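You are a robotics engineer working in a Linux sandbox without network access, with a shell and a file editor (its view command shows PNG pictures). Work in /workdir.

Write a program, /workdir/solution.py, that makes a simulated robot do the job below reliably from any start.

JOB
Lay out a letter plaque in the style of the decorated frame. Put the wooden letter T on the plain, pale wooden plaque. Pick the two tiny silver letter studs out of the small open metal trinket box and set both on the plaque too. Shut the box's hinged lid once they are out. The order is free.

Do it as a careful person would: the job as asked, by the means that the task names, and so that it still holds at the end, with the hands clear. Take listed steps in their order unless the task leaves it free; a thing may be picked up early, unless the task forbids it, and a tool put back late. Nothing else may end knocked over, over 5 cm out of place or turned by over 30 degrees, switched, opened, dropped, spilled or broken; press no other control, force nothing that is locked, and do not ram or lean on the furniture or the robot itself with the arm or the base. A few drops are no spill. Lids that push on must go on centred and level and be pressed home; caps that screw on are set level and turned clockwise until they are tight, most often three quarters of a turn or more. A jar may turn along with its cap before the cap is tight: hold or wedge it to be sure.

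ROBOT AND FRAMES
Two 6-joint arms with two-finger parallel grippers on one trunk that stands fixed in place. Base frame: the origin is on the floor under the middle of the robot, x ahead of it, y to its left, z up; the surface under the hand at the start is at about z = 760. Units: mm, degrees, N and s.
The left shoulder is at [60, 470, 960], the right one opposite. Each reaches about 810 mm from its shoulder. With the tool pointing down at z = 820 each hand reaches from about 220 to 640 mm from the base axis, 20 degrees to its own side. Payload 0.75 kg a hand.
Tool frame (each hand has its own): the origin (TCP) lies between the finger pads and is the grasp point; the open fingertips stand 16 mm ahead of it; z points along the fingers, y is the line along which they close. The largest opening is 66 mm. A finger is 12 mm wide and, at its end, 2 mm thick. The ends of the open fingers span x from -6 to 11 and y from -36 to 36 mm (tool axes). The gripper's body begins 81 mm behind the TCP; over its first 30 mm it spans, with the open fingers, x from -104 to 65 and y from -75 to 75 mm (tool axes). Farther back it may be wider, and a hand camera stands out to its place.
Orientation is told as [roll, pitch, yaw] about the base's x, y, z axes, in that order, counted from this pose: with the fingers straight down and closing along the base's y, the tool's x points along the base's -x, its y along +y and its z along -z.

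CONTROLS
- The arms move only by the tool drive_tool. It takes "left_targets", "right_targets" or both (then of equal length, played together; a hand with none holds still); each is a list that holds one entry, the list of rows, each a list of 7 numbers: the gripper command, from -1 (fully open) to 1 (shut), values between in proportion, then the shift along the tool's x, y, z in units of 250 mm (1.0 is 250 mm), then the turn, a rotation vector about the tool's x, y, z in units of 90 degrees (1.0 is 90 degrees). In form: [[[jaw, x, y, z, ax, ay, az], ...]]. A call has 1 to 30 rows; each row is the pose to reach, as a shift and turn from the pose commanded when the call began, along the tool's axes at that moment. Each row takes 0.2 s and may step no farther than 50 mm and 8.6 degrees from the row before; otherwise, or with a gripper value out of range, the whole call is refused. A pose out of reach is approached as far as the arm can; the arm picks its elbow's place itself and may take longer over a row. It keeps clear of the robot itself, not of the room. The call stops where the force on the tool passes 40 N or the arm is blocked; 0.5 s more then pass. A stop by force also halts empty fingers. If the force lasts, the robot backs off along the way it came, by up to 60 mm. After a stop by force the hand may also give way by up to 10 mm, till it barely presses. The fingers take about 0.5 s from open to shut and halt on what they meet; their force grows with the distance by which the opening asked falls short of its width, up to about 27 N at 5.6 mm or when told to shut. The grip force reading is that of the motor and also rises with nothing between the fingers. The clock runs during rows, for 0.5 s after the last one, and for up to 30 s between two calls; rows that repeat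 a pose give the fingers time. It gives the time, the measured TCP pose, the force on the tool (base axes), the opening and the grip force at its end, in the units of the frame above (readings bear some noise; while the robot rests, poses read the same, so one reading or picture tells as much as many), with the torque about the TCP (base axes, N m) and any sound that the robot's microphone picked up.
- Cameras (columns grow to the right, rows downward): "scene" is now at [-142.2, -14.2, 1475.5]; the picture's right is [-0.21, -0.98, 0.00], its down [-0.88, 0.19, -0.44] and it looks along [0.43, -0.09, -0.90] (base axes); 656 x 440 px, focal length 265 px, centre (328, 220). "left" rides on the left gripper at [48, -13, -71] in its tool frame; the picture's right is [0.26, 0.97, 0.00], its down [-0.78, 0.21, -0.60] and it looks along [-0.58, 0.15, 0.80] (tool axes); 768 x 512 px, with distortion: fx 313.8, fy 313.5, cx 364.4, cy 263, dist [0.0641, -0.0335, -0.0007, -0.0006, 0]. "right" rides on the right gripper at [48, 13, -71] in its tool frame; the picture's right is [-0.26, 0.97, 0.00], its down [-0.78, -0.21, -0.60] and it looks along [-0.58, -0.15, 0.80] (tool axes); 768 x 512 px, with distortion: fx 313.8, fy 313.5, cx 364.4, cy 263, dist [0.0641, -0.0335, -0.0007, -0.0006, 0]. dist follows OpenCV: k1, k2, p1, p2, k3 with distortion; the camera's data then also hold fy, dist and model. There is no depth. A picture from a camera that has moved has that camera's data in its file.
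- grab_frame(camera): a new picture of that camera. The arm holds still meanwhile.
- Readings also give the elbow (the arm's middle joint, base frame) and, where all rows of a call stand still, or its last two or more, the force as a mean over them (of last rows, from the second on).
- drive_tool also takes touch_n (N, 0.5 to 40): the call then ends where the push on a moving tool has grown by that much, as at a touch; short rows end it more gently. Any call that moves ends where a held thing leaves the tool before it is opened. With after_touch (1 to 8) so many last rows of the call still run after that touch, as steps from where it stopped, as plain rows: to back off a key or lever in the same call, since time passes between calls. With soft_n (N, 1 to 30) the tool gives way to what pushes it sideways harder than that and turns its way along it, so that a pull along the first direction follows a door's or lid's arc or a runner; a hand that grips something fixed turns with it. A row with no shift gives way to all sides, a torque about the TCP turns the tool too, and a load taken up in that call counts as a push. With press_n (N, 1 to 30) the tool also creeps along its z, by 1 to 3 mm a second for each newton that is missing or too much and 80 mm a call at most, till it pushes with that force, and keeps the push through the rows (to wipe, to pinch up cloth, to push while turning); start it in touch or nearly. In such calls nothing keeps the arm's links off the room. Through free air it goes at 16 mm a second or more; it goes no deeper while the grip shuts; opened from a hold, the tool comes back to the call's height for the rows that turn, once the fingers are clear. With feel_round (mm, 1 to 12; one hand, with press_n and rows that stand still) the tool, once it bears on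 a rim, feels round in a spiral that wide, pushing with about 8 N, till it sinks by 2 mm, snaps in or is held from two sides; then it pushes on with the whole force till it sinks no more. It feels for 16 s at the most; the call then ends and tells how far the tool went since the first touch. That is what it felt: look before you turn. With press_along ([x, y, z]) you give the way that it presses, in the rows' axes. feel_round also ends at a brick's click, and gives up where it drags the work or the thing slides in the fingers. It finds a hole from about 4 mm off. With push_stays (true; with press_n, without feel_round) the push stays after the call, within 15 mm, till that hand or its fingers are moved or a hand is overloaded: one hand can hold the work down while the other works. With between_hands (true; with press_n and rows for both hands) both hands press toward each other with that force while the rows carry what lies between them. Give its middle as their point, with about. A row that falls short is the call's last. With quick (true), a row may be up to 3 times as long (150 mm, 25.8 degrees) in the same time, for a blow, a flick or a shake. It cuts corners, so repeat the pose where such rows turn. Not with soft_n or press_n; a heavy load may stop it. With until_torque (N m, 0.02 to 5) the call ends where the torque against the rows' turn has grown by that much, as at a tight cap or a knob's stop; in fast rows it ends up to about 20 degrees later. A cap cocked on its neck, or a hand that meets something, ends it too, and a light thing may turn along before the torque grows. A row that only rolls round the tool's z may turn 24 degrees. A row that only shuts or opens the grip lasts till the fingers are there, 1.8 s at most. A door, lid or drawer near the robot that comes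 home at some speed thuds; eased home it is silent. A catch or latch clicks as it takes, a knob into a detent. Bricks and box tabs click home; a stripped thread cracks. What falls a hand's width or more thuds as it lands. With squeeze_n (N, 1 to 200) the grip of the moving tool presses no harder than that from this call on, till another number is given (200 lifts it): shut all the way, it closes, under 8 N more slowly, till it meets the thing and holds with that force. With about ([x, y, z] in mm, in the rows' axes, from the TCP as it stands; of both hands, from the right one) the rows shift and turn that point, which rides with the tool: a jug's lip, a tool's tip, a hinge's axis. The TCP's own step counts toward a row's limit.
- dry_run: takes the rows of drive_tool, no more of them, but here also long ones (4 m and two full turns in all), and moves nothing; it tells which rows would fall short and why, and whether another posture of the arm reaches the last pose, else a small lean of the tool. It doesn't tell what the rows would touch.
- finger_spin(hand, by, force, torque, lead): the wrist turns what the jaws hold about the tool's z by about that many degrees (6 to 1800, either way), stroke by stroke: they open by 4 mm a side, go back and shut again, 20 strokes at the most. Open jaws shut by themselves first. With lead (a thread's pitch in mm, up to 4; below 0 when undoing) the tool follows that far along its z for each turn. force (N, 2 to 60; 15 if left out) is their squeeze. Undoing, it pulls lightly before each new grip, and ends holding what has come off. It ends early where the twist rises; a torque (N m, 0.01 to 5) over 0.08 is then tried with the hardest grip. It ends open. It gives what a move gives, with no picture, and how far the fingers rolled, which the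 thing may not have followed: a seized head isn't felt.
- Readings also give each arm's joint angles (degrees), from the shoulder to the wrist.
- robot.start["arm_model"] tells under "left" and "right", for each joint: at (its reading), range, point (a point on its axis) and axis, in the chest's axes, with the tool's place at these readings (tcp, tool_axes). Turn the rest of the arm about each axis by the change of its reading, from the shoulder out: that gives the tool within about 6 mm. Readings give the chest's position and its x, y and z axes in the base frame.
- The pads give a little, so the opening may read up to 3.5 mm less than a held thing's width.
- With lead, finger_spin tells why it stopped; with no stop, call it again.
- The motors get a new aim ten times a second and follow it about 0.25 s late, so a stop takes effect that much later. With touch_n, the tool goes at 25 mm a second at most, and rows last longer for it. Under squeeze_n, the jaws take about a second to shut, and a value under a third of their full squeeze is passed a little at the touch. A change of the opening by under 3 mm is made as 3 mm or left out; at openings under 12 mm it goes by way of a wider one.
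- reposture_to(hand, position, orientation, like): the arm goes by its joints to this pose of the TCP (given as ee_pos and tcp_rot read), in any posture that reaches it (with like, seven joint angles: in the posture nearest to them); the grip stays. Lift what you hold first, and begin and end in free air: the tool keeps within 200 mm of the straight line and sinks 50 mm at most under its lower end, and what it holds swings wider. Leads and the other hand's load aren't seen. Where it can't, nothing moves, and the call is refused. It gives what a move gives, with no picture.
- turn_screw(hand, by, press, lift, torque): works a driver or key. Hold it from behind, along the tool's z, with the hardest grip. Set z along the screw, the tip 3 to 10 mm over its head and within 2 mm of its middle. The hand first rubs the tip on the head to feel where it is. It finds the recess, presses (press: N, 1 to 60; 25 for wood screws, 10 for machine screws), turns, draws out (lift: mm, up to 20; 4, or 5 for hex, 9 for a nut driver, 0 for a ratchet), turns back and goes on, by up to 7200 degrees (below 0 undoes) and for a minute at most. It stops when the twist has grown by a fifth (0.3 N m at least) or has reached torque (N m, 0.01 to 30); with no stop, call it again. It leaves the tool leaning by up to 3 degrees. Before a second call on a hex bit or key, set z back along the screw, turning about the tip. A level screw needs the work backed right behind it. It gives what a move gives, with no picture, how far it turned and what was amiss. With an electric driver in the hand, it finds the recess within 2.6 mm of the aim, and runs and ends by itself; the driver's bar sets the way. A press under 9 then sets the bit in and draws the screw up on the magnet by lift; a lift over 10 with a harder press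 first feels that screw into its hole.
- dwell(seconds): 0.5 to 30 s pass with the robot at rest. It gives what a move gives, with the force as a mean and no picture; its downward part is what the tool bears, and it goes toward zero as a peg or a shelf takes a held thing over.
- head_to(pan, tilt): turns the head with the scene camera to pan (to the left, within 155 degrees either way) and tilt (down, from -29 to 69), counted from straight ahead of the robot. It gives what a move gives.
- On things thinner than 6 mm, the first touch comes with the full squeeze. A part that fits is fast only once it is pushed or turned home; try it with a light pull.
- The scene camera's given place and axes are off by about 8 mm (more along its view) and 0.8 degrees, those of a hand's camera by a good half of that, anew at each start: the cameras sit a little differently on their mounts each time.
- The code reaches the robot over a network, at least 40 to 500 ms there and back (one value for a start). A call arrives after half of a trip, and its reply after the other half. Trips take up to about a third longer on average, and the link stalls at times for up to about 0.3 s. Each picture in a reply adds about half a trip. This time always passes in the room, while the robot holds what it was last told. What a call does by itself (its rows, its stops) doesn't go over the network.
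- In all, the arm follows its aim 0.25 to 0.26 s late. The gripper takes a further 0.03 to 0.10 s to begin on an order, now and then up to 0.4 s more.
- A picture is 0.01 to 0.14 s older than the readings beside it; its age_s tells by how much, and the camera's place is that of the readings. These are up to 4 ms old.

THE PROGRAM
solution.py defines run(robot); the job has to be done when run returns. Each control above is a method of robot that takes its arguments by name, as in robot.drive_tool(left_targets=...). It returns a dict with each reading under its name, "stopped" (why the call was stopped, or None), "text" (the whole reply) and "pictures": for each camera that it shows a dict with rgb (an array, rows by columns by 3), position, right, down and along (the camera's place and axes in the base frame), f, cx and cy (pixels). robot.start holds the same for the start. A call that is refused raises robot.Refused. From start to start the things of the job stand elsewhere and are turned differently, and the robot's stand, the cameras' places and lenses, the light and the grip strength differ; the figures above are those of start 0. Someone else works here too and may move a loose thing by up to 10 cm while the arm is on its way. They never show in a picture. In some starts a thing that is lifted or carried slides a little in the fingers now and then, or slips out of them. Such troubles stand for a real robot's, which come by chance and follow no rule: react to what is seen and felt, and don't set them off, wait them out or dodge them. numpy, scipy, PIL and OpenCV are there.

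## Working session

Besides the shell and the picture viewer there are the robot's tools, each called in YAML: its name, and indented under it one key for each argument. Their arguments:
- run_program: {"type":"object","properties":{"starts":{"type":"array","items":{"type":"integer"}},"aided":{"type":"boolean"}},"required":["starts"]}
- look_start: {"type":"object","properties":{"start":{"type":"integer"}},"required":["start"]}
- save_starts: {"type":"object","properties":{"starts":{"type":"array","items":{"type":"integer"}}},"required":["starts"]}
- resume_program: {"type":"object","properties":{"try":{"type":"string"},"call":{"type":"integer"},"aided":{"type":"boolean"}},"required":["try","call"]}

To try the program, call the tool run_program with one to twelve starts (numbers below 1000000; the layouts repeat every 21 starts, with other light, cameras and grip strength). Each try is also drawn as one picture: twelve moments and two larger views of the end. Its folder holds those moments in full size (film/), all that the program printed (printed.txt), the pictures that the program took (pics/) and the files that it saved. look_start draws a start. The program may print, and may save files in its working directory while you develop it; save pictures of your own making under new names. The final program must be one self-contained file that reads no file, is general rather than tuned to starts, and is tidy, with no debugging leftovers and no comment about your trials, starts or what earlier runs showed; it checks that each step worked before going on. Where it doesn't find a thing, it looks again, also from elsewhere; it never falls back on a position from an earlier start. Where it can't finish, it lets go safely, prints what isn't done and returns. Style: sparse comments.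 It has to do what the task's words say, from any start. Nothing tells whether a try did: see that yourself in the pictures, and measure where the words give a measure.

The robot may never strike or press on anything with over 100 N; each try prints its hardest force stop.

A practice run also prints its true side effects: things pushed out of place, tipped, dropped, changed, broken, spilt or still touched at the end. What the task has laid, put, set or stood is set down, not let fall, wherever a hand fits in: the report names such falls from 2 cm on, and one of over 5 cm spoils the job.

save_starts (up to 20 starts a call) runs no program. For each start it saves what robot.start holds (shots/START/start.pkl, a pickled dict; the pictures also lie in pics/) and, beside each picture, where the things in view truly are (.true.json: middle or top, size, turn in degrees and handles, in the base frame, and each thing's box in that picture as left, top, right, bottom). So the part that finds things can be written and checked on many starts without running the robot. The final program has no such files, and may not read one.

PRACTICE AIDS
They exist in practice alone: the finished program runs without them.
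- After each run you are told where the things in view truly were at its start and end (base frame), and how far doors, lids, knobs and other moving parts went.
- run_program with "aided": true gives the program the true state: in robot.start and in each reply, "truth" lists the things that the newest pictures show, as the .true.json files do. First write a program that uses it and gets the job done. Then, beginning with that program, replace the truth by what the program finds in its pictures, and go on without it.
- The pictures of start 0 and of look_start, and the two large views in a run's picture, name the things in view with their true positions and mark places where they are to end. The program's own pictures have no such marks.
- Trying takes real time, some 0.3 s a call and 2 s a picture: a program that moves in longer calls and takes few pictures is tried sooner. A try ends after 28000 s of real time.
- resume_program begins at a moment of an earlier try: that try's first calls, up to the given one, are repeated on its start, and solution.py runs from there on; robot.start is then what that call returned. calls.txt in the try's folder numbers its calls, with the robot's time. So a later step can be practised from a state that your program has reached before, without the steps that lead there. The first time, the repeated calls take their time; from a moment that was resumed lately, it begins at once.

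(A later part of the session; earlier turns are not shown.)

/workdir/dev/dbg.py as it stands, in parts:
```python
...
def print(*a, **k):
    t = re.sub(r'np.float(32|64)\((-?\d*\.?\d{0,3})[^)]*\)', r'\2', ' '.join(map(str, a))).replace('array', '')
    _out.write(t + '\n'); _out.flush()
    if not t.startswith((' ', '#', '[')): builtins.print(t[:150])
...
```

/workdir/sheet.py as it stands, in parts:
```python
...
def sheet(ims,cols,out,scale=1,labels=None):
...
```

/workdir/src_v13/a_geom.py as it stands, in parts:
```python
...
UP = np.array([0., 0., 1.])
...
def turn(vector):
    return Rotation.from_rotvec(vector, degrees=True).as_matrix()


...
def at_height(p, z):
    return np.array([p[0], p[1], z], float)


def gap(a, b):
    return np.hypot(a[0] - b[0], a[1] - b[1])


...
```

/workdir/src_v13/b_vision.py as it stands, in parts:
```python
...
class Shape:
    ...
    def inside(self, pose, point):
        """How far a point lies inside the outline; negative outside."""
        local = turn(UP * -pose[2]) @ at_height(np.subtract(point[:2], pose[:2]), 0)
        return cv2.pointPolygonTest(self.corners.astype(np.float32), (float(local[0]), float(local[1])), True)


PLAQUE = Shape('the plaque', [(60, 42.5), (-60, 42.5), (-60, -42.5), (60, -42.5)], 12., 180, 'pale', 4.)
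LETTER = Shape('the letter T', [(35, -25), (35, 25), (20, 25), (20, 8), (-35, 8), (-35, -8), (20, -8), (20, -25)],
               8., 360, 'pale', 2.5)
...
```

run_program:
  starts: [431,437,438,439,440,420,421,422,423,424,425,426]

```text
start 431: the program ran to its end; ended at 327 s after 160 calls; force stops 0; side effects: none; picture: runs/024_start431/film.png
truly, at the start (base frame, mm): wooden letter T middle [373.0, 117.0, 764.0], turned -113.0 degrees; wooden plaque middle [461.0, -33.0, 766.0], turned -3.0 degrees; letter stud middle [486.0, -186.0, 771.0], turned -90.0 degrees; letter stud middle [478.0, -211.0, 771.0], turned -90.0 degrees; trinket box lid middle [509.0, -155.0, 816.0], turned to 105.0 degrees (shut 0.0, open 105.0); trinket box middle [490.0, -200.0, 770.0], turned -90.0 degrees; hole press lever middle [616.0, -460.0, 895.0], turned to -0.0 degrees (shut 0.0, open 30.0); chipboard scrap middle [582.0, -379.0, 761.0], turned -20.0 degrees; chipboard scrap middle [590.0, -251.0, 761.0], turned -65.0 degrees; hole press pin middle [665.0, -460.0, 830.0], slid to -0.0 (shut 0.0, open 22.0); self-adhesive rose middle [670.0, -330.0, 766.0], turned -16.0 degrees; hole press middle [653.0, -460.0, 810.0], turned -90.0 degrees; waxed backing card middle [680.0, -307.0, 760.0], turned -98.0 degrees; self-adhesive rose middle [690.0, -285.0, 766.0], turned -53.0 degrees; middle desk drawer middle [481.0, -50.0, 653.0], slid to 0.0 (shut 0.0, open 320.0); chipboard scrap middle [651.0, 189.0, 761.0], turned -105.0 degrees
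truly, at the end (base frame, mm): wooden letter T middle [461.0, -34.0, 776.0], turned 177.0 degrees; wooden plaque middle [460.0, -33.0, 766.0], turned -3.0 degrees; letter stud middle [426.0, -29.0, 774.0], turned -148.0 degrees; letter stud middle [497.0, -20.0, 774.0], turned -116.0 degrees; trinket box lid middle [495.0, -201.0, 783.0], turned to -0.0 degrees (shut 0.0, open 105.0); hole press lever middle [616.0, -460.0, 895.0], turned to -0.0 degrees (shut 0.0, open 30.0); chipboard scrap middle [582.0, -379.0, 761.0], turned -20.0 degrees; trinket box middle [495.0, -201.0, 770.0], turned -90.0 degrees; rubber stamp middle [600.0, 390.0, 774.0], turned -90.0 degrees; hole press pin middle [665.0, -460.0, 830.0], slid to -0.0 (shut 0.0, open 22.0); chipboard scrap middle [590.0, -251.0, 761.0], turned -65.0 degrees; left desk drawer middle [481.0, 500.0, 653.0], slid to 0.0 (shut 0.0, open 320.0); hole press middle [653.0, -460.0, 810.0], turned -90.0 degrees; rubber stamp middle [655.0, 390.0, 774.0], turned -85.0 degrees; ink pad middle [640.0, 280.0, 768.0], turned -90.0 degrees; right desk drawer middle [481.0, -600.0, 653.0], slid to 0.0 (shut 0.0, open 320.0)
truly, parts that move: trinket box lid turns from 0 (shut) to 105 (open) degrees: 105 at the start, -0 to 105 on the way, -0 at the end; hole press lever turns from 0 (shut) to 30 (open) degrees: -0 at the start, -0 to -0 on the way, -0 at the end; hole press pin slides from 0 (shut) to 22 (open) mm: -0 at the start, -0 to -0 on the way, -0 at the end; middle desk drawer slides from 0 (shut) to 320 (open) mm: 0 at the start, 0 to 0 on the way, 0 at the end; right desk drawer slides from 0 (shut) to 320 (open) mm: 0 at the start, 0 to 0 on the way, 0 at the end; left desk drawer slides from 0 (shut) to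 320 (open) mm: 0 at the start, 0 to 0 on the way, 0 at the end
Done.

start 437: the program ran to its end; ended at 363 s after 177 calls; force stops 0; side effects: none; picture: runs/024_start437/film.png
truly, at the start (base frame, mm): wooden letter T middle [467.0, 201.0, 764.0], turned 20.0 degrees; wooden plaque middle [341.0, 10.0, 766.0], turned 1.0 degrees; letter stud middle [436.0, -136.0, 771.0], turned -90.0 degrees; letter stud middle [428.0, -161.0, 771.0], turned -90.0 degrees; trinket box lid middle [459.0, -105.0, 816.0], turned to 105.0 degrees (shut 0.0, open 105.0); hole press lever middle [566.0, -410.0, 895.0], turned to -0.0 degrees (shut 0.0, open 30.0); chipboard scrap middle [532.0, -330.0, 761.0], turned -20.0 degrees; chipboard scrap middle [540.0, -201.0, 761.0], turned -65.0 degrees; hole press pin middle [615.0, -410.0, 830.0], slid to -0.0 (shut 0.0, open 22.0); trinket box middle [440.0, -150.0, 770.0], turned -90.0 degrees; self-adhesive rose middle [620.0, -280.0, 766.0], turned -16.0 degrees; hole press middle [602.0, -410.0, 810.0], turned -90.0 degrees; waxed backing card middle [630.0, -258.0, 760.0], turned -98.0 degrees; self-adhesive rose middle [640.0, -235.0, 766.0], turned -53.0 degrees; chipboard scrap middle [731.0, -314.0, 761.0], turned -130.0 degrees; pencil box lid middle [777.0, -198.0, 806.0], turned to -0.0 degrees (shut 0.0, open 100.0)
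truly, at the end (base frame, mm): wooden letter T middle [339.0, 14.0, 776.0], turned 0.0 degrees; wooden plaque middle [338.0, 10.0, 766.0], turned 0.0 degrees; letter stud middle [308.0, 12.0, 774.0], turned -136.0 degrees; letter stud middle [366.0, 9.0, 774.0], turned -139.0 degrees; trinket box lid middle [446.0, -152.0, 783.0], turned to -0.0 degrees (shut 0.0, open 105.0); hole press lever middle [566.0, -410.0, 895.0], turned to -0.0 degrees (shut 0.0, open 30.0); rubber stamp middle [550.0, 440.0, 774.0], turned -90.0 degrees; chipboard scrap middle [532.0, -330.0, 761.0], turned -20.0 degrees; hole press pin middle [615.0, -410.0, 830.0], slid to -0.0 (shut 0.0, open 22.0); ink pad middle [590.0, 330.0, 768.0], turned -90.0 degrees; rubber stamp middle [605.0, 440.0, 774.0], turned -85.0 degrees; trinket box middle [446.0, -152.0, 770.0], turned -90.0 degrees; hole press middle [602.0, -410.0, 810.0], turned -90.0 degrees; left desk drawer middle [432.0, 550.0, 653.0], slid to 0.0 (shut 0.0, open 320.0); right desk drawer middle [431.0, -550.0, 653.0], slid to 0.0 (shut 0.0, open 320.0); chipboard scrap middle [540.0, -201.0, 761.0], turned -65.0 degrees
truly, parts that move: trinket box lid turns from 0 (shut) to 105 (open) degrees: 105 at the start, -0 to 105 on the way, -0 at the end; hole press lever turns from 0 (shut) to 30 (open) degrees: -0 at the start, -0 to -0 on the way, -0 at the end; hole press pin slides from 0 (shut) to 22 (open) mm: -0 at the start, -0 to -0 on the way, -0 at the end; pencil box lid turns from 0 (shut) to 100 (open) degrees: -0 at the start, -0 to -0 on the way, -0 at the end; embosser crank turns from 0 (shut) to 720 (open) degrees: 0 at the start, 0 to 0 on the way, 0 at the end; right desk drawer slides from 0 (shut) to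 320 (open) mm: 0 at the start, 0 to 0 on the way, 0 at the end; left desk drawer slides from 0 (shut) to 320 (open) mm: 0 at the start, 0 to 0 on the way, 0 at the end; middle desk drawer slides from 0 (shut) to 320 (open) mm: 0 at the start, 0 to 0 on the way, 0 at the end
Setback: the letter T is not where it was
Done.

start 438: the program ran to its end; ended at 277 s after 154 calls; force stops 0; side effects: none; picture: runs/024_start438/film.png
truly, at the start (base frame, mm): wooden letter T middle [427.0, 199.0, 764.0], turned -121.0 degrees; wooden plaque middle [394.0, 60.0, 766.0], turned -23.0 degrees; letter stud middle [436.0, -136.0, 771.0], turned -90.0 degrees; letter stud middle [428.0, -161.0, 771.0], turned -90.0 degrees; trinket box lid middle [459.0, -105.0, 816.0], turned to 105.0 degrees (shut 0.0, open 105.0); trinket box middle [440.0, -150.0, 770.0], turned -90.0 degrees; hole press lever middle [566.0, -410.0, 895.0], turned to -0.0 degrees (shut 0.0, open 30.0); chipboard scrap middle [540.0, -201.0, 761.0], turned -65.0 degrees; chipboard scrap middle [532.0, -330.0, 761.0], turned -20.0 degrees; self-adhesive rose middle [620.0, -280.0, 766.0], turned -16.0 degrees; hole press pin middle [615.0, -410.0, 830.0], slid to -0.0 (shut 0.0, open 22.0); waxed backing card middle [630.0, -258.0, 760.0], turned -98.0 degrees; self-adhesive rose middle [640.0, -235.0, 766.0], turned -53.0 degrees; hole press middle [602.0, -410.0, 810.0], turned -90.0 degrees; chipboard scrap middle [731.0, -314.0, 761.0], turned -130.0 degrees; sequin pot lid middle [693.0, -48.0, 778.0], turned -90.0 degrees
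truly, at the end (base frame, mm): wooden letter T middle [395.0, 57.0, 776.0], turned 157.0 degrees; wooden plaque middle [393.0, 61.0, 766.0], turned -23.0 degrees; letter stud middle [367.0, 76.0, 774.0], turned -104.0 degrees; letter stud middle [428.0, 44.0, 774.0], turned -81.0 degrees; trinket box lid middle [447.0, -151.0, 783.0], turned to -0.0 degrees (shut 0.0, open 105.0); hole press lever middle [566.0, -410.0, 895.0], turned to -0.0 degrees (shut 0.0, open 30.0); rubber stamp middle [550.0, 440.0, 774.0], turned -90.0 degrees; chipboard scrap middle [532.0, -330.0, 761.0], turned -20.0 degrees; hole press pin middle [615.0, -410.0, 830.0], slid to -0.0 (shut 0.0, open 22.0); ink pad middle [590.0, 330.0, 768.0], turned -90.0 degrees; trinket box middle [447.0, -151.0, 770.0], turned -90.0 degrees; hole press middle [602.0, -410.0, 810.0], turned -90.0 degrees; rubber stamp middle [605.0, 440.0, 774.0], turned -85.0 degrees; embosser crank middle [543.0, -690.0, 872.0], turned to 0.0 degrees (shut 0.0, open 720.0); chipboard scrap middle [540.0, -201.0, 761.0], turned -65.0 degrees; left desk drawer middle [432.0, 550.0, 653.0], slid to 0.0 (shut 0.0, open 320.0)
truly, parts that move: trinket box lid turns from 0 (shut) to 105 (open) degrees: 105 at the start, -0 to 105 on the way, -0 at the end; hole press lever turns from 0 (shut) to 30 (open) degrees: -0 at the start, -0 to -0 on the way, -0 at the end; hole press pin slides from 0 (shut) to 22 (open) mm: -0 at the start, -0 to -0 on the way, -0 at the end; embosser crank turns from 0 (shut) to 720 (open) degrees: 0 at the start, 0 to 0 on the way, 0 at the end; right desk drawer slides from 0 (shut) to 320 (open) mm: 0 at the start, 0 to 0 on the way, 0 at the end; left desk drawer slides from 0 (shut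) to 320 (open) mm: 0 at the start, 0 to 0 on the way, 0 at the end; middle desk drawer slides from 0 (shut) to 320 (open) mm: 0 at the start, 0 to 0 on the way, 0 at the end
Done.

start 439: the program ran to its end; ended at 254 s after 157 calls; force stops 0; side effects: none; picture: runs/024_start439/film.png
truly, at the start (base frame, mm): wooden letter T middle [414.0, 204.0, 764.0], turned -133.0 degrees; wooden plaque middle [373.0, -26.0, 766.0], turned -37.0 degrees; letter stud middle [436.0, -136.0, 771.0], turned -90.0 degrees; letter stud middle [428.0, -161.0, 771.0], turned -90.0 degrees; trinket box lid middle [459.0, -105.0, 816.0], turned to 105.0 degrees (shut 0.0, open 105.0); hole press lever middle [566.0, -410.0, 895.0], turned to -0.0 degrees (shut 0.0, open 30.0); chipboard scrap middle [532.0, -330.0, 761.0], turned -20.0 degrees; trinket box middle [440.0, -150.0, 770.0], turned -90.0 degrees; hole press pin middle [615.0, -410.0, 830.0], slid to -0.0 (shut 0.0, open 22.0); self-adhesive rose middle [620.0, -280.0, 766.0], turned -16.0 degrees; hole press middle [602.0, -410.0, 810.0], turned -90.0 degrees; waxed backing card middle [630.0, -258.0, 760.0], turned -98.0 degrees; self-adhesive rose middle [640.0, -235.0, 766.0], turned -53.0 degrees; middle desk drawer middle [431.0, 0.0, 653.0], slid to 0.0 (shut 0.0, open 320.0); chipboard scrap middle [601.0, 239.0, 761.0], turned -105.0 degrees; chipboard scrap middle [731.0, -314.0, 761.0], turned -130.0 degrees
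truly, at the end (base frame, mm): wooden letter T middle [359.0, -15.0, 776.0], turned 143.0 degrees; wooden plaque middle [370.0, -23.0, 766.0], turned -37.0 degrees; letter stud middle [394.0, -41.0, 774.0], turned -114.0 degrees; letter stud middle [404.0, -14.0, 774.0], turned -82.0 degrees; trinket box lid middle [449.0, -151.0, 783.0], turned to -0.0 degrees (shut 0.0, open 105.0); hole press lever middle [566.0, -410.0, 895.0], turned to -0.0 degrees (shut 0.0, open 30.0); rubber stamp middle [550.0, 440.0, 774.0], turned -90.0 degrees; chipboard scrap middle [532.0, -330.0, 761.0], turned -20.0 degrees; hole press pin middle [615.0, -410.0, 830.0], slid to -0.0 (shut 0.0, open 22.0); ink pad middle [590.0, 330.0, 768.0], turned -90.0 degrees; embosser crank middle [543.0, -690.0, 872.0], turned to 0.0 degrees (shut 0.0, open 720.0); rubber stamp middle [605.0, 440.0, 774.0], turned -85.0 degrees; hole press middle [602.0, -410.0, 810.0], turned -90.0 degrees; trinket box middle [449.0, -151.0, 770.0], turned -89.0 degrees; right desk drawer middle [431.0, -550.0, 653.0], slid to 0.0 (shut 0.0, open 320.0); left desk drawer middle [432.0, 550.0, 653.0], slid to 0.0 (shut 0.0, open 320.0)
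truly, parts that move: trinket box lid turns from 0 (shut) to 105 (open) degrees: 105 at the start, -0 to 105 on the way, -0 at the end; hole press lever turns from 0 (shut) to 30 (open) degrees: -0 at the start, -0 to -0 on the way, -0 at the end; hole press pin slides from 0 (shut) to 22 (open) mm: -0 at the start, -0 to -0 on the way, -0 at the end; middle desk drawer slides from 0 (shut) to 320 (open) mm: 0 at the start, 0 to 0 on the way, 0 at the end; embosser crank turns from 0 (shut) to 720 (open) degrees: 0 at the start, 0 to 0 on the way, 0 at the end; left desk drawer slides from 0 (shut) to 320 (open) mm: 0 at the start, 0 to 0 on the way, 0 at the end; right desk drawer slides from 0 (shut) to 320 (open) mm: 0 at the start, 0 to 0 on the way, 0 at the end
Done.

start 440: the program ran to its end; ended at 329 s after 176 calls; force stops 0; side effects: none; picture: runs/024_start440/film.png
truly, at the start (base frame, mm): wooden letter T middle [355.0, 194.0, 764.0], turned 106.0 degrees; wooden plaque middle [347.0, -22.0, 766.0], turned 146.0 degrees; letter stud middle [386.0, -136.0, 771.0], turned -90.0 degrees; letter stud middle [378.0, -161.0, 771.0], turned -90.0 degrees; trinket box lid middle [409.0, -105.0, 816.0], turned to 105.0 degrees (shut 0.0, open 105.0); trinket box middle [390.0, -150.0, 770.0], turned -90.0 degrees; chipboard scrap middle [490.0, -201.0, 761.0], turned -65.0 degrees; hole press lever middle [516.0, -410.0, 895.0], turned to -0.0 degrees (shut 0.0, open 30.0); chipboard scrap middle [482.0, -329.0, 761.0], turned -20.0 degrees; self-adhesive rose middle [570.0, -280.0, 766.0], turned -16.0 degrees; waxed backing card middle [580.0, -257.0, 760.0], turned -98.0 degrees; self-adhesive rose middle [590.0,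 -235.0, 766.0], turned -53.0 degrees; hole press pin middle [565.0, -410.0, 830.0], slid to -0.0 (shut 0.0, open 22.0); hole press middle [553.0, -410.0, 810.0], turned -90.0 degrees; chipboard scrap middle [551.0, 239.0, 761.0], turned -105.0 degrees; sequin pot lid middle [643.0, -48.0, 778.0], turned -90.0 degrees
truly, at the end (base frame, mm): wooden letter T middle [340.0, -18.0, 776.0], turned -33.0 degrees; wooden plaque middle [350.0, -24.0, 766.0], turned 146.0 degrees; letter stud middle [366.0, -40.0, 774.0], turned -143.0 degrees; letter stud middle [390.0, -28.0, 774.0], turned -141.0 degrees; trinket box lid middle [392.0, -150.0, 783.0], turned to -0.0 degrees (shut 0.0, open 105.0); hole press lever middle [516.0, -410.0, 895.0], turned to -0.0 degrees (shut 0.0, open 30.0); rubber stamp middle [500.0, 440.0, 774.0], turned -90.0 degrees; hole press pin middle [565.0, -410.0, 830.0], slid to -0.0 (shut 0.0, open 22.0); chipboard scrap middle [482.0, -329.0, 761.0], turned -20.0 degrees; ink pad middle [540.0, 330.0, 768.0], turned -90.0 degrees; rubber stamp middle [555.0, 440.0, 774.0], turned -85.0 degrees; hole press middle [553.0, -410.0, 810.0], turned -90.0 degrees; embosser crank middle [493.0, -690.0, 872.0], turned to 0.0 degrees (shut 0.0, open 720.0); trinket box middle [392.0, -150.0, 770.0], turned -92.0 degrees; chipboard scrap middle [490.0, -201.0, 761.0], turned -65.0 degrees; chipboard scrap middle [551.0, 239.0, 761.0], turned -105.0 degrees
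truly, parts that move: trinket box lid turns from 0 (shut) to 105 (open) degrees: 105 at the start, -0 to 105 on the way, -0 at the end; hole press lever turns from 0 (shut) to 30 (open) degrees: -0 at the start, -0 to -0 on the way, -0 at the end; hole press pin slides from 0 (shut) to 22 (open) mm: -0 at the start, -0 to -0 on the way, -0 at the end; embosser crank turns from 0 (shut) to 720 (open) degrees: 0 at the start, 0 to 0 on the way, 0 at the end; left desk drawer slides from 0 (shut) to 320 (open) mm: 0 at the start, 0 to 0 on the way, 0 at the end; right desk drawer slides from 0 (shut) to 320 (open) mm: 0 at the start, 0 to 0 on the way, 0 at the end; embosser bed slides from 0 (shut) to 120 (open) mm: 0 at the start, 0 to 0 on the way, 0 at the end
Setback: the letter T is not where it was
Done.

start 420: the program ran to its end; ended at 267 s after 158 calls; force stops 0; side effects: none; picture: runs/024_start420/film.png
truly, at the start (base frame, mm): wooden letter T middle [307.0, 171.0, 764.0], turned -89.0 degrees; wooden plaque middle [370.0, 35.0, 766.0], turned 41.0 degrees; letter stud middle [386.0, -86.0, 771.0], turned -90.0 degrees; letter stud middle [378.0, -111.0, 771.0], turned -90.0 degrees; trinket box lid middle [409.0, -55.0, 816.0], turned to 105.0 degrees (shut 0.0, open 105.0); trinket box middle [390.0, -100.0, 770.0], turned -90.0 degrees; chipboard scrap middle [490.0, -151.0, 761.0], turned -65.0 degrees; hole press lever middle [516.0, -360.0, 895.0], turned to -0.0 degrees (shut 0.0, open 30.0); chipboard scrap middle [482.0, -280.0, 761.0], turned -20.0 degrees; self-adhesive rose middle [570.0, -230.0, 766.0], turned -16.0 degrees; waxed backing card middle [580.0, -208.0, 760.0], turned -98.0 degrees; self-adhesive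 rose middle [590.0, -185.0, 766.0], turned -53.0 degrees; hole press pin middle [565.0, -360.0, 830.0], slid to -0.0 (shut 0.0, open 22.0); hole press middle [552.0, -360.0, 810.0], turned -90.0 degrees; chipboard scrap middle [681.0, -264.0, 761.0], turned -130.0 degrees; sequin pot lid middle [643.0, 2.0, 778.0], turned -90.0 degrees
truly, at the end (base frame, mm): wooden letter T middle [370.0, 34.0, 776.0], turned -139.0 degrees; wooden plaque middle [371.0, 34.0, 766.0], turned 41.0 degrees; letter stud middle [346.0, 22.0, 774.0], turned -136.0 degrees; letter stud middle [386.0, 72.0, 774.0], turned -102.0 degrees; trinket box lid middle [399.0, -100.0, 783.0], turned to -0.0 degrees (shut 0.0, open 105.0); hole press lever middle [516.0, -360.0, 895.0], turned to -0.0 degrees (shut 0.0, open 30.0); rubber stamp middle [500.0, 490.0, 774.0], turned -90.0 degrees; embosser crank middle [493.0, -640.0, 872.0], turned to 0.0 degrees (shut 0.0, open 720.0); hole press pin middle [565.0, -360.0, 830.0], slid to -0.0 (shut 0.0, open 22.0); ink pad middle [540.0, 380.0, 768.0], turned -90.0 degrees; chipboard scrap middle [482.0, -280.0, 761.0], turned -20.0 degrees; rubber stamp middle [555.0, 490.0, 774.0], turned -85.0 degrees; hole press middle [552.0, -360.0, 810.0], turned -90.0 degrees; chipboard scrap middle [551.0, 289.0, 761.0], turned -105.0 degrees; embosser bed middle [575.0, -578.0, 798.0], slid to 0.0 (shut 0.0, open 120.0); roller yoke middle [575.0, -640.0, 842.0], slid to -0.0 (shut 0.0, open 3.0)
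truly, parts that move: trinket box lid turns from 0 (shut) to 105 (open) degrees: 105 at the start, -0 to 105 on the way, -0 at the end; hole press lever turns from 0 (shut) to 30 (open) degrees: -0 at the start, -0 to -0 on the way, -0 at the end; hole press pin slides from 0 (shut) to 22 (open) mm: -0 at the start, -0 to -0 on the way, -0 at the end; embosser crank turns from 0 (shut) to 720 (open) degrees: 0 at the start, 0 to 0 on the way, 0 at the end; embosser bed slides from 0 (shut) to 120 (open) mm: 0 at the start, 0 to 0 on the way, 0 at the end; roller yoke slides from 0 (shut) to 3 (open) mm: -0 at the start, -0 to -0 on the way, -0 at the end; middle desk drawer slides from 0 (shut) to 320 (open) mm: 0 at the start, 0 to 0 on the way, 0 at the end
Done.

start 421: the program ran to its end; ended at 263 s after 162 calls; force stops 0; side effects: none; picture: runs/024_start421/film.png
truly, at the start (base frame, mm): wooden letter T middle [451.0, 223.0, 764.0], turned 140.0 degrees; wooden plaque middle [440.0, -68.0, 766.0], turned -131.0 degrees; letter stud middle [486.0, -186.0, 771.0], turned -90.0 degrees; letter stud middle [478.0, -211.0, 771.0], turned -90.0 degrees; trinket box lid middle [509.0, -155.0, 816.0], turned to 105.0 degrees (shut 0.0, open 105.0); trinket box middle [490.0, -200.0, 770.0], turned -90.0 degrees; middle desk drawer middle [481.0, -50.0, 653.0], slid to 0.0 (shut 0.0, open 320.0); chipboard scrap middle [590.0, -251.0, 761.0], turned -65.0 degrees; hole press lever middle [616.0, -460.0, 895.0], turned to -0.0 degrees (shut 0.0, open 30.0); chipboard scrap middle [582.0, -379.0, 761.0], turned -20.0 degrees; chipboard scrap middle [651.0, 189.0, 761.0], turned -105.0 degrees; pink craft mat middle [708.0, -50.0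, 761.0], turned -103.0 degrees; ink pad middle [640.0, 280.0, 768.0], turned -90.0 degrees; self-adhesive rose middle [670.0, -330.0, 766.0], turned -16.0 degrees; waxed backing card middle [680.0, -307.0, 760.0], turned -98.0 degrees; self-adhesive rose middle [690.0, -285.0, 766.0], turned -53.0 degrees
truly, at the end (base frame, mm): wooden letter T middle [439.0, -69.0, 776.0], turned 50.0 degrees; wooden plaque middle [437.0, -65.0, 766.0], turned -131.0 degrees; letter stud middle [462.0, -52.0, 774.0], turned -118.0 degrees; letter stud middle [424.0, -94.0, 774.0], turned -84.0 degrees; trinket box lid middle [499.0, -201.0, 783.0], turned to -0.0 degrees (shut 0.0, open 105.0); hole press lever middle [616.0, -460.0, 895.0], turned to -0.0 degrees (shut 0.0, open 30.0); rubber stamp middle [600.0, 390.0, 774.0], turned -90.0 degrees; chipboard scrap middle [582.0, -379.0, 761.0], turned -20.0 degrees; trinket box middle [499.0, -201.0, 770.0], turned -89.0 degrees; hole press pin middle [665.0, -460.0, 830.0], slid to -0.0 (shut 0.0, open 22.0); left desk drawer middle [481.0, 500.0, 653.0], slid to 0.0 (shut 0.0, open 320.0); ink pad middle [640.0, 280.0, 768.0], turned -90.0 degrees; rubber stamp middle [655.0, 390.0, 774.0], turned -85.0 degrees; embosser crank middle [593.0, -740.0, 872.0], turned to 0.0 degrees (shut 0.0, open 720.0); right desk drawer middle [481.0, -600.0, 653.0], slid to 0.0 (shut 0.0, open 320.0); chipboard scrap middle [590.0, -251.0, 761.0], turned -65.0 degrees
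truly, parts that move: trinket box lid turns from 0 (shut) to 105 (open) degrees: 105 at the start, -0 to 105 on the way, -0 at the end; middle desk drawer slides from 0 (shut) to 320 (open) mm: 0 at the start, 0 to 0 on the way, 0 at the end; hole press lever turns from 0 (shut) to 30 (open) degrees: -0 at the start, -0 to -0 on the way, -0 at the end; hole press pin slides from 0 (shut) to 22 (open) mm: -0 at the start, -0 to -0 on the way, -0 at the end; left desk drawer slides from 0 (shut) to 320 (open) mm: 0 at the start, 0 to 0 on the way, 0 at the end; right desk drawer slides from 0 (shut) to 320 (open) mm: 0 at the start, 0 to 0 on the way, 0 at the end; embosser crank turns from 0 (shut) to 720 (open) degrees: 0 at the start, 0 to 0 on the way, 0 at the end
Done.

start 422: the program ran to its end; ended at 275 s after 153 calls; force stops 0; side effects: none; picture: runs/024_start422/film.png
truly, at the start (base frame, mm): wooden letter T middle [451.0, 180.0, 764.0], turned 6.0 degrees; wooden plaque middle [481.0, 24.0, 766.0], turned 55.0 degrees; letter stud middle [486.0, -186.0, 771.0], turned -90.0 degrees; letter stud middle [478.0, -211.0, 771.0], turned -90.0 degrees; trinket box lid middle [509.0, -155.0, 816.0], turned to 105.0 degrees (shut 0.0, open 105.0); trinket box middle [490.0, -200.0, 770.0], turned -90.0 degrees; chipboard scrap middle [590.0, -251.0, 761.0], turned -65.0 degrees; middle desk drawer middle [481.0, -50.0, 653.0], slid to 0.0 (shut 0.0, open 320.0); hole press lever middle [616.0, -460.0, 895.0], turned to -0.0 degrees (shut 0.0, open 30.0); chipboard scrap middle [582.0, -380.0, 761.0], turned -20.0 degrees; chipboard scrap middle [651.0, 189.0, 761.0], turned -105.0 degrees; self-adhesive rose middle [670.0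, -330.0, 766.0], turned -16.0 degrees; self-adhesive rose middle [690.0, -285.0, 766.0], turned -53.0 degrees; waxed backing card middle [680.0, -308.0, 760.0], turned -98.0 degrees; ink pad middle [640.0, 280.0, 768.0], turned -90.0 degrees; pink craft mat middle [708.0, -50.0, 761.0], turned -103.0 degrees
truly, at the end (base frame, mm): wooden letter T middle [483.0, 22.0, 776.0], turned 55.0 degrees; wooden plaque middle [481.0, 24.0, 766.0], turned 55.0 degrees; letter stud middle [439.0, 0.0, 774.0], turned -118.0 degrees; letter stud middle [469.0, 0.0, 774.0], turned -83.0 degrees; trinket box lid middle [497.0, -201.0, 783.0], turned to -0.0 degrees (shut 0.0, open 105.0); hole press lever middle [616.0, -460.0, 895.0], turned to -0.0 degrees (shut 0.0, open 30.0); chipboard scrap middle [582.0, -380.0, 761.0], turned -20.0 degrees; rubber stamp middle [600.0, 390.0, 774.0], turned -90.0 degrees; hole press pin middle [665.0, -460.0, 830.0], slid to -0.0 (shut 0.0, open 22.0); left desk drawer middle [482.0, 500.0, 653.0], slid to 0.0 (shut 0.0, open 320.0); chipboard scrap middle [590.0, -251.0, 761.0], turned -65.0 degrees; rubber stamp middle [655.0, 390.0, 774.0], turned -85.0 degrees; ink pad middle [640.0, 280.0, 768.0], turned -90.0 degrees; hole press middle [652.0, -460.0, 810.0], turned -90.0 degrees; right desk drawer middle [481.0, -600.0, 653.0], slid to 0.0 (shut 0.0, open 320.0)
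truly, parts that move: trinket box lid turns from 0 (shut) to 105 (open) degrees: 105 at the start, -0 to 105 on the way, -0 at the end; middle desk drawer slides from 0 (shut) to 320 (open) mm: 0 at the start, 0 to 0 on the way, 0 at the end; hole press lever turns from 0 (shut) to 30 (open) degrees: -0 at the start, -0 to -0 on the way, -0 at the end; hole press pin slides from 0 (shut) to 22 (open) mm: -0 at the start, -0 to -0 on the way, -0 at the end; left desk drawer slides from 0 (shut) to 320 (open) mm: 0 at the start, 0 to 0 on the way, 0 at the end; pencil box lid turns from 0 (shut) to 100 (open) degrees: -0 at the start, -0 to -0 on the way, -0 at the end; right desk drawer slides from 0 (shut) to 320 (open) mm: 0 at the start, 0 to 0 on the way, 0 at the end
Done.

start 423: the program ran to its end; ended at 266 s after 155 calls; force stops 0; side effects: none; picture: runs/024_start423/film.png
truly, at the start (base frame, mm): wooden letter T middle [359.0, 224.0, 764.0], turned 130.0 degrees; wooden plaque middle [339.0, 87.0, 766.0], turned 53.0 degrees; letter stud middle [436.0, -36.0, 771.0], turned -90.0 degrees; letter stud middle [428.0, -61.0, 771.0], turned -90.0 degrees; trinket box lid middle [459.0, -5.0, 816.0], turned to 105.0 degrees (shut 0.0, open 105.0); trinket box middle [440.0, -50.0, 770.0], turned -90.0 degrees; chipboard scrap middle [540.0, -101.0, 761.0], turned -65.0 degrees; hole press lever middle [566.0, -310.0, 895.0], turned to -0.0 degrees (shut 0.0, open 30.0); middle desk drawer middle [431.0, 100.0, 653.0], slid to 0.0 (shut 0.0, open 320.0); chipboard scrap middle [532.0, -229.0, 761.0], turned -20.0 degrees; chipboard scrap middle [601.0, 339.0, 761.0], turned -105.0 degrees; pink craft mat middle [658.0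, 100.0, 761.0], turned -103.0 degrees
truly, at the end (base frame, mm): wooden letter T middle [341.0, 86.0, 776.0], turned 53.0 degrees; wooden plaque middle [338.0, 88.0, 766.0], turned 53.0 degrees; letter stud middle [325.0, 57.0, 774.0], turned -111.0 degrees; letter stud middle [367.0, 111.0, 774.0], turned -73.0 degrees; trinket box lid middle [442.0, -50.0, 783.0], turned to -0.0 degrees (shut 0.0, open 105.0); hole press lever middle [566.0, -310.0, 895.0], turned to -0.0 degrees (shut 0.0, open 30.0); embosser crank middle [543.0, -590.0, 872.0], turned to 0.0 degrees (shut 0.0, open 720.0); rubber stamp middle [550.0, 540.0, 774.0], turned -90.0 degrees; ink pad middle [590.0, 430.0, 768.0], turned -90.0 degrees; hole press pin middle [615.0, -310.0, 830.0], slid to -0.0 (shut 0.0, open 22.0); right desk drawer middle [431.0, -450.0, 653.0], slid to 0.0 (shut 0.0, open 320.0); chipboard scrap middle [532.0, -229.0, 761.0], turned -20.0 degrees; embosser bed middle [625.0, -528.0, 798.0], slid to 0.0 (shut 0.0, open 120.0); roller yoke middle [625.0, -590.0, 842.0], slid to -0.0 (shut 0.0, open 3.0); hole press middle [603.0, -310.0, 810.0], turned -90.0 degrees; chipboard scrap middle [601.0, 339.0, 761.0], turned -105.0 degrees
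truly, parts that move: trinket box lid turns from 0 (shut) to 105 (open) degrees: 105 at the start, -0 to 105 on the way, -0 at the end; hole press lever turns from 0 (shut) to 30 (open) degrees: -0 at the start, -0 to -0 on the way, -0 at the end; middle desk drawer slides from 0 (shut) to 320 (open) mm: 0 at the start, 0 to 0 on the way, 0 at the end; hole press pin slides from 0 (shut) to 22 (open) mm: -0 at the start, -0 to -0 on the way, -0 at the end; right desk drawer slides from 0 (shut) to 320 (open) mm: 0 at the start, 0 to 0 on the way, 0 at the end; embosser bed slides from 0 (shut) to 120 (open) mm: 0 at the start, 0 to 0 on the way, 0 at the end; embosser roller turns from 0 (shut) to 360 (open) degrees: -0 at the start, -0 to -0 on the way, -0 at the end; embosser crank turns from 0 (shut) to 720 (open) degrees: 0 at the start, 0 to 0 on the way, 0 at the end
Done.

start 424: the program ran to its end; ended at 308 s after 166 calls; force stops 0; side effects: none; picture: runs/024_start424/film.png
truly, at the start (base frame, mm): wooden letter T middle [441.0, 177.0, 764.0], turned -155.0 degrees; wooden plaque middle [368.0, 41.0, 766.0], turned 6.0 degrees; letter stud middle [386.0, -86.0, 771.0], turned -90.0 degrees; letter stud middle [378.0, -111.0, 771.0], turned -90.0 degrees; trinket box lid middle [409.0, -55.0, 816.0], turned to 105.0 degrees (shut 0.0, open 105.0); trinket box middle [390.0, -100.0, 770.0], turned -90.0 degrees; chipboard scrap middle [490.0, -151.0, 761.0], turned -65.0 degrees; hole press lever middle [516.0, -360.0, 895.0], turned to -0.0 degrees (shut 0.0, open 30.0); chipboard scrap middle [482.0, -280.0, 761.0], turned -20.0 degrees; self-adhesive rose middle [570.0, -230.0, 766.0], turned -16.0 degrees; waxed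 backing card middle [580.0, -208.0, 760.0], turned -98.0 degrees; self-adhesive rose middle [590.0, -185.0, 766.0], turned -53.0 degrees; hole press pin middle [565.0, -360.0, 830.0], slid to -0.0 (shut 0.0, open 22.0); chipboard scrap middle [551.0, 289.0, 761.0], turned -105.0 degrees; pink craft mat middle [608.0, 50.0, 761.0], turned -103.0 degrees; hole press middle [552.0, -360.0, 810.0], turned -90.0 degrees
truly, at the end (base frame, mm): wooden letter T middle [367.0, 35.0, 776.0], turned -174.0 degrees; wooden plaque middle [366.0, 41.0, 766.0], turned 6.0 degrees; letter stud middle [332.0, 40.0, 774.0], turned -108.0 degrees; letter stud middle [334.0, 63.0, 774.0], turned -43.0 degrees; trinket box lid middle [397.0, -98.0, 783.0], turned to -0.0 degrees (shut 0.0, open 105.0); hole press lever middle [516.0, -360.0, 895.0], turned to -0.0 degrees (shut 0.0, open 30.0); rubber stamp middle [500.0, 490.0, 774.0], turned -90.0 degrees; embosser crank middle [493.0, -640.0, 872.0], turned to 0.0 degrees (shut 0.0, open 720.0); hole press pin middle [565.0, -360.0, 830.0], slid to -0.0 (shut 0.0, open 22.0); chipboard scrap middle [482.0, -280.0, 761.0], turned -20.0 degrees; ink pad middle [540.0, 380.0, 768.0], turned -90.0 degrees; hole press middle [552.0, -360.0, 810.0], turned -90.0 degrees; rubber stamp middle [555.0, 490.0, 774.0], turned -85.0 degrees; right desk drawer middle [381.0, -500.0, 653.0], slid to 0.0 (shut 0.0, open 320.0); chipboard scrap middle [551.0, 289.0, 761.0], turned -105.0 degrees; embosser bed middle [575.0, -578.0, 798.0], slid to 0.0 (shut 0.0, open 120.0)
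truly, parts that move: trinket box lid turns from 0 (shut) to 105 (open) degrees: 105 at the start, -0 to 105 on the way, -0 at the end; hole press lever turns from 0 (shut) to 30 (open) degrees: -0 at the start, -0 to -0 on the way, -0 at the end; hole press pin slides from 0 (shut) to 22 (open) mm: -0 at the start, -0 to -0 on the way, -0 at the end; embosser crank turns from 0 (shut) to 720 (open) degrees: 0 at the start, 0 to 0 on the way, 0 at the end; embosser bed slides from 0 (shut) to 120 (open) mm: 0 at the start, 0 to 0 on the way, 0 at the end; embosser roller turns from 0 (shut) to 360 (open) degrees: -0 at the start, -0 to -0 on the way, -0 at the end; left desk drawer slides from 0 (shut) to 320 (open) mm: 0 at the start, 0 to 0 on the way, 0 at the end; roller yoke slides from 0 (shut) to 3 (open) mm: -0 at the start, -0 to -0 on the way, -0 at the end
Done.

start 425: the program ran to its end; ended at 322 s after 168 calls; force stops 0; side effects: none; picture: runs/024_start425/film.png
truly, at the start (base frame, mm): wooden letter T middle [397.0, 215.0, 764.0], turned -160.0 degrees; wooden plaque middle [337.0, 73.0, 766.0], turned -82.0 degrees; letter stud middle [386.0, -136.0, 771.0], turned -90.0 degrees; letter stud middle [378.0, -161.0, 771.0], turned -90.0 degrees; trinket box lid middle [409.0, -105.0, 816.0], turned to 105.0 degrees (shut 0.0, open 105.0); trinket box middle [390.0, -150.0, 770.0], turned -90.0 degrees; pink craft mat middle [608.0, 0.0, 761.0], turned -103.0 degrees; chipboard scrap middle [551.0, 239.0, 761.0], turned -105.0 degrees; chipboard scrap middle [490.0, -201.0, 761.0], turned -65.0 degrees; hole press lever middle [516.0, -410.0, 895.0], turned to -0.0 degrees (shut 0.0, open 30.0); sequin pot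 lid middle [643.0, -48.0, 778.0], turned -90.0 degrees; sequin pot middle [643.0, -48.0, 769.0], turned -90.0 degrees; ink pad middle [540.0, 330.0, 768.0], turned -90.0 degrees; chipboard scrap middle [482.0, -330.0, 761.0], turned -20.0 degrees; chipboard scrap middle [616.0, 253.0, 761.0], turned -40.0 degrees; steel ruler middle [672.0, -53.0, 763.0], turned -103.0 degrees
truly, at the end (base frame, mm): wooden letter T middle [335.0, 71.0, 776.0], turned -81.0 degrees; wooden plaque middle [334.0, 74.0, 766.0], turned -81.0 degrees; letter stud middle [335.0, 41.0, 774.0], turned -108.0 degrees; letter stud middle [319.0, 101.0, 774.0], turned -43.0 degrees; trinket box lid middle [398.0, -152.0, 783.0], turned to -0.0 degrees (shut 0.0, open 105.0); hole press lever middle [516.0, -410.0, 895.0], turned to -0.0 degrees (shut 0.0, open 30.0); rubber stamp middle [500.0, 440.0, 774.0], turned -90.0 degrees; hole press pin middle [565.0, -410.0, 830.0], slid to -0.0 (shut 0.0, open 22.0); chipboard scrap middle [482.0, -330.0, 761.0], turned -20.0 degrees; embosser crank middle [493.0, -690.0, 872.0], turned to 0.0 degrees (shut 0.0, open 720.0); ink pad middle [540.0, 330.0, 768.0], turned -90.0 degrees; hole press middle [552.0, -410.0, 810.0], turned -90.0 degrees; rubber stamp middle [555.0, 440.0, 774.0], turned -85.0 degrees; trinket box middle [398.0, -152.0, 770.0], turned -92.0 degrees; right desk drawer middle [381.0, -550.0, 653.0], slid to 0.0 (shut 0.0, open 320.0); chipboard scrap middle [490.0, -201.0, 761.0], turned -65.0 degrees
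truly, parts that move: trinket box lid turns from 0 (shut) to 105 (open) degrees: 105 at the start, -0 to 105 on the way, -0 at the end; hole press lever turns from 0 (shut) to 30 (open) degrees: -0 at the start, -0 to -0 on the way, -0 at the end; hole press pin slides from 0 (shut) to 22 (open) mm: -0 at the start, -0 to -0 on the way, -0 at the end; embosser crank turns from 0 (shut) to 720 (open) degrees: 0 at the start, 0 to 0 on the way, 0 at the end; left desk drawer slides from 0 (shut) to 320 (open) mm: 0 at the start, 0 to 0 on the way, 0 at the end; right desk drawer slides from 0 (shut) to 320 (open) mm: 0 at the start, 0 to 0 on the way, 0 at the end
Done.

start 426: the program ran to its end; ended at 284 s after 153 calls; force stops 0; side effects: none; picture: runs/024_start426/film.png
truly, at the start (base frame, mm): wooden letter T middle [382.0, 195.0, 764.0], turned -145.0 degrees; wooden plaque middle [288.0, 37.0, 766.0], turned -16.0 degrees; letter stud middle [386.0, -86.0, 771.0], turned -90.0 degrees; letter stud middle [378.0, -111.0, 771.0], turned -90.0 degrees; trinket box lid middle [409.0, -55.0, 816.0], turned to 105.0 degrees (shut 0.0, open 105.0); trinket box middle [390.0, -100.0, 770.0], turned -90.0 degrees; chipboard scrap middle [551.0, 289.0, 761.0], turned -105.0 degrees; chipboard scrap middle [490.0, -151.0, 761.0], turned -65.0 degrees; hole press lever middle [516.0, -360.0, 895.0], turned to -0.0 degrees (shut 0.0, open 30.0); pink craft mat middle [608.0, 50.0, 761.0], turned -103.0 degrees; ink pad middle [540.0, 380.0, 768.0], turned -90.0 degrees; chipboard scrap middle [482.0, -280.0, 761.0], turned -20.0 degrees; chipboard scrap middle [616.0, 303.0, 761.0], turned -40.0 degrees; self-adhesive rose middle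 [570.0, -230.0, 766.0], turned -16.0 degrees; sequin pot lid middle [643.0, 2.0, 778.0], turned -90.0 degrees; waxed backing card middle [580.0, -208.0, 760.0], turned -98.0 degrees
truly, at the end (base frame, mm): wooden letter T middle [284.0, 38.0, 776.0], turned 164.0 degrees; wooden plaque middle [283.0, 40.0, 766.0], turned -16.0 degrees; letter stud middle [252.0, 49.0, 774.0], turned -94.0 degrees; letter stud middle [310.0, 35.0, 774.0], turned -131.0 degrees; trinket box lid middle [394.0, -100.0, 783.0], turned to -0.0 degrees (shut 0.0, open 105.0); hole press lever middle [516.0, -360.0, 895.0], turned to -0.0 degrees (shut 0.0, open 30.0); embosser crank middle [493.0, -640.0, 872.0], turned to 0.0 degrees (shut 0.0, open 720.0); rubber stamp middle [500.0, 490.0, 774.0], turned -90.0 degrees; hole press pin middle [565.0, -360.0, 830.0], slid to -0.0 (shut 0.0, open 22.0); ink pad middle [540.0, 380.0, 768.0], turned -90.0 degrees; chipboard scrap middle [482.0, -280.0, 761.0], turned -20.0 degrees; hole press middle [552.0, -360.0, 810.0], turned -90.0 degrees; rubber stamp middle [555.0, 490.0, 774.0], turned -85.0 degrees; embosser bed middle [575.0, -578.0, 798.0], slid to 0.0 (shut 0.0, open 120.0); right desk drawer middle [381.0, -500.0, 653.0], slid to 0.0 (shut 0.0, open 320.0); chipboard scrap middle [551.0, 289.0, 761.0], turned -105.0 degrees
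truly, parts that move: trinket box lid turns from 0 (shut) to 105 (open) degrees: 105 at the start, -0 to 105 on the way, -0 at the end; hole press lever turns from 0 (shut) to 30 (open) degrees: -0 at the start, -0 to -0 on the way, -0 at the end; hole press pin slides from 0 (shut) to 22 (open) mm: -0 at the start, -0 to -0 on the way, -0 at the end; embosser crank turns from 0 (shut) to 720 (open) degrees: 0 at the start, 0 to 0 on the way, 0 at the end; embosser bed slides from 0 (shut) to 120 (open) mm: 0 at the start, 0 to 0 on the way, 0 at the end; embosser roller turns from 0 (shut) to 360 (open) degrees: -0 at the start, -0 to -0 on the way, -0 at the end; left desk drawer slides from 0 (shut) to 320 (open) mm: 0 at the start, 0 to 0 on the way, 0 at the end; middle desk drawer slides from 0 (shut) to 320 (open) mm: 0 at the start, 0 to 0 on the way, 0 at the end
Done.
```

```bash
cd /workdir; cat > ends.py <<'P'
import sys,numpy as np
exec(open('src/a_geom.py').read()+open('src/b_vision.py').read())
def check(n,T,P,*S):
    T=np.array([T[0],T[1],T[2]+90,772.]); P=np.array([*P,760.])
    c=[at_height(T,0)+turn(UP*T[2])@np.r_[k,0] for k in LETTER.corners]
    print(n,'T in by %.0f'%min(PLAQUE.inside(P,p) for p in c),'| studs in by',[round(PLAQUE.inside(P,s)-6.5) for s in S],'off T',[round(-LETTER.inside(T,s)-6.5) for s in S],'apart',round(gap(*S)-13))
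if __name__=='__main__':
    check(431,(461,-34,177),(460,-33,-3),(426,-29),(497,-20))
    check(437,(339,14,0),(338,10,0),(308,12),(366,9))
    check(438,(395,57,157),(393,61,-23),(367,76),(428,44))
    check(439,(359,-15,143),(370,-23,-37),(394,-41),(404,-14))
    check(440,(340,-18,-33),(350,-24,146),(366,-40),(390,-28))
    check(420,(370,34,-139),(371,34,41),(346,22),(386,72))
    check(421,(439,-69,50),(437,-65,-131),(462,-52),(424,-94))
    check(422,(483,22,55),(481,24,55),(439,0),(469,0))
    check(423,(341,86,53),(338,88,53),(325,57),(367,111))
    check(424,(367,35,-174),(366,41,6),(332,40),(334,63))
    check(425,(335,71,-81),(334,74,-81),(335,41),(319,101))
    check(426,(284,38,164),(283,40,-16),(252,49),(310,35))
P
python ends.py; cat > lastpics.py <<'P'
import sys,glob,cv2
from sheet import sheet
D=sorted(d for p in sys.argv[1:] for d in glob.glob('runs/'+p))
sheet([cv2.imread(sorted(glob.glob(d+'/pics/*_right.png'))[-1])[20:330,150:600] for d in D],4,'v/s.png',.8,[d[-3:] for d in D])
P
python lastpics.py '024_*'
```

```text
431 T in by 7 | studs in by [19, 17] off T [19, 21] apart 59
437 T in by 4 | studs in by [24, 26] off T [16, 12] apart 45
438 T in by 5 | studs in by [24, 15] off T [19, 17] apart 56
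439 T in by 7 | studs in by [24, 8] off T [21, 21] apart 16
440 T in by 7 | studs in by [31, 17] off T [19, 16] apart 14
420 T in by 7 | studs in by [27, 17] off T [11, 23] apart 51
421 T in by 3 | studs in by [26, 23] off T [13, 14] apart 44
422 T in by 5 | studs in by [10, 27] off T [12, 12] apart 17
423 T in by 4 | studs in by [21, 18] off T [18, 21] apart 55
424 T in by 1 | studs in by [20, 11] off T [20, 15] apart 10
425 T in by 7 | studs in by [21, 24] off T [15, 18] apart 49
426 T in by 6 | studs in by [21, 26] off T [17, 11] apart 47
```

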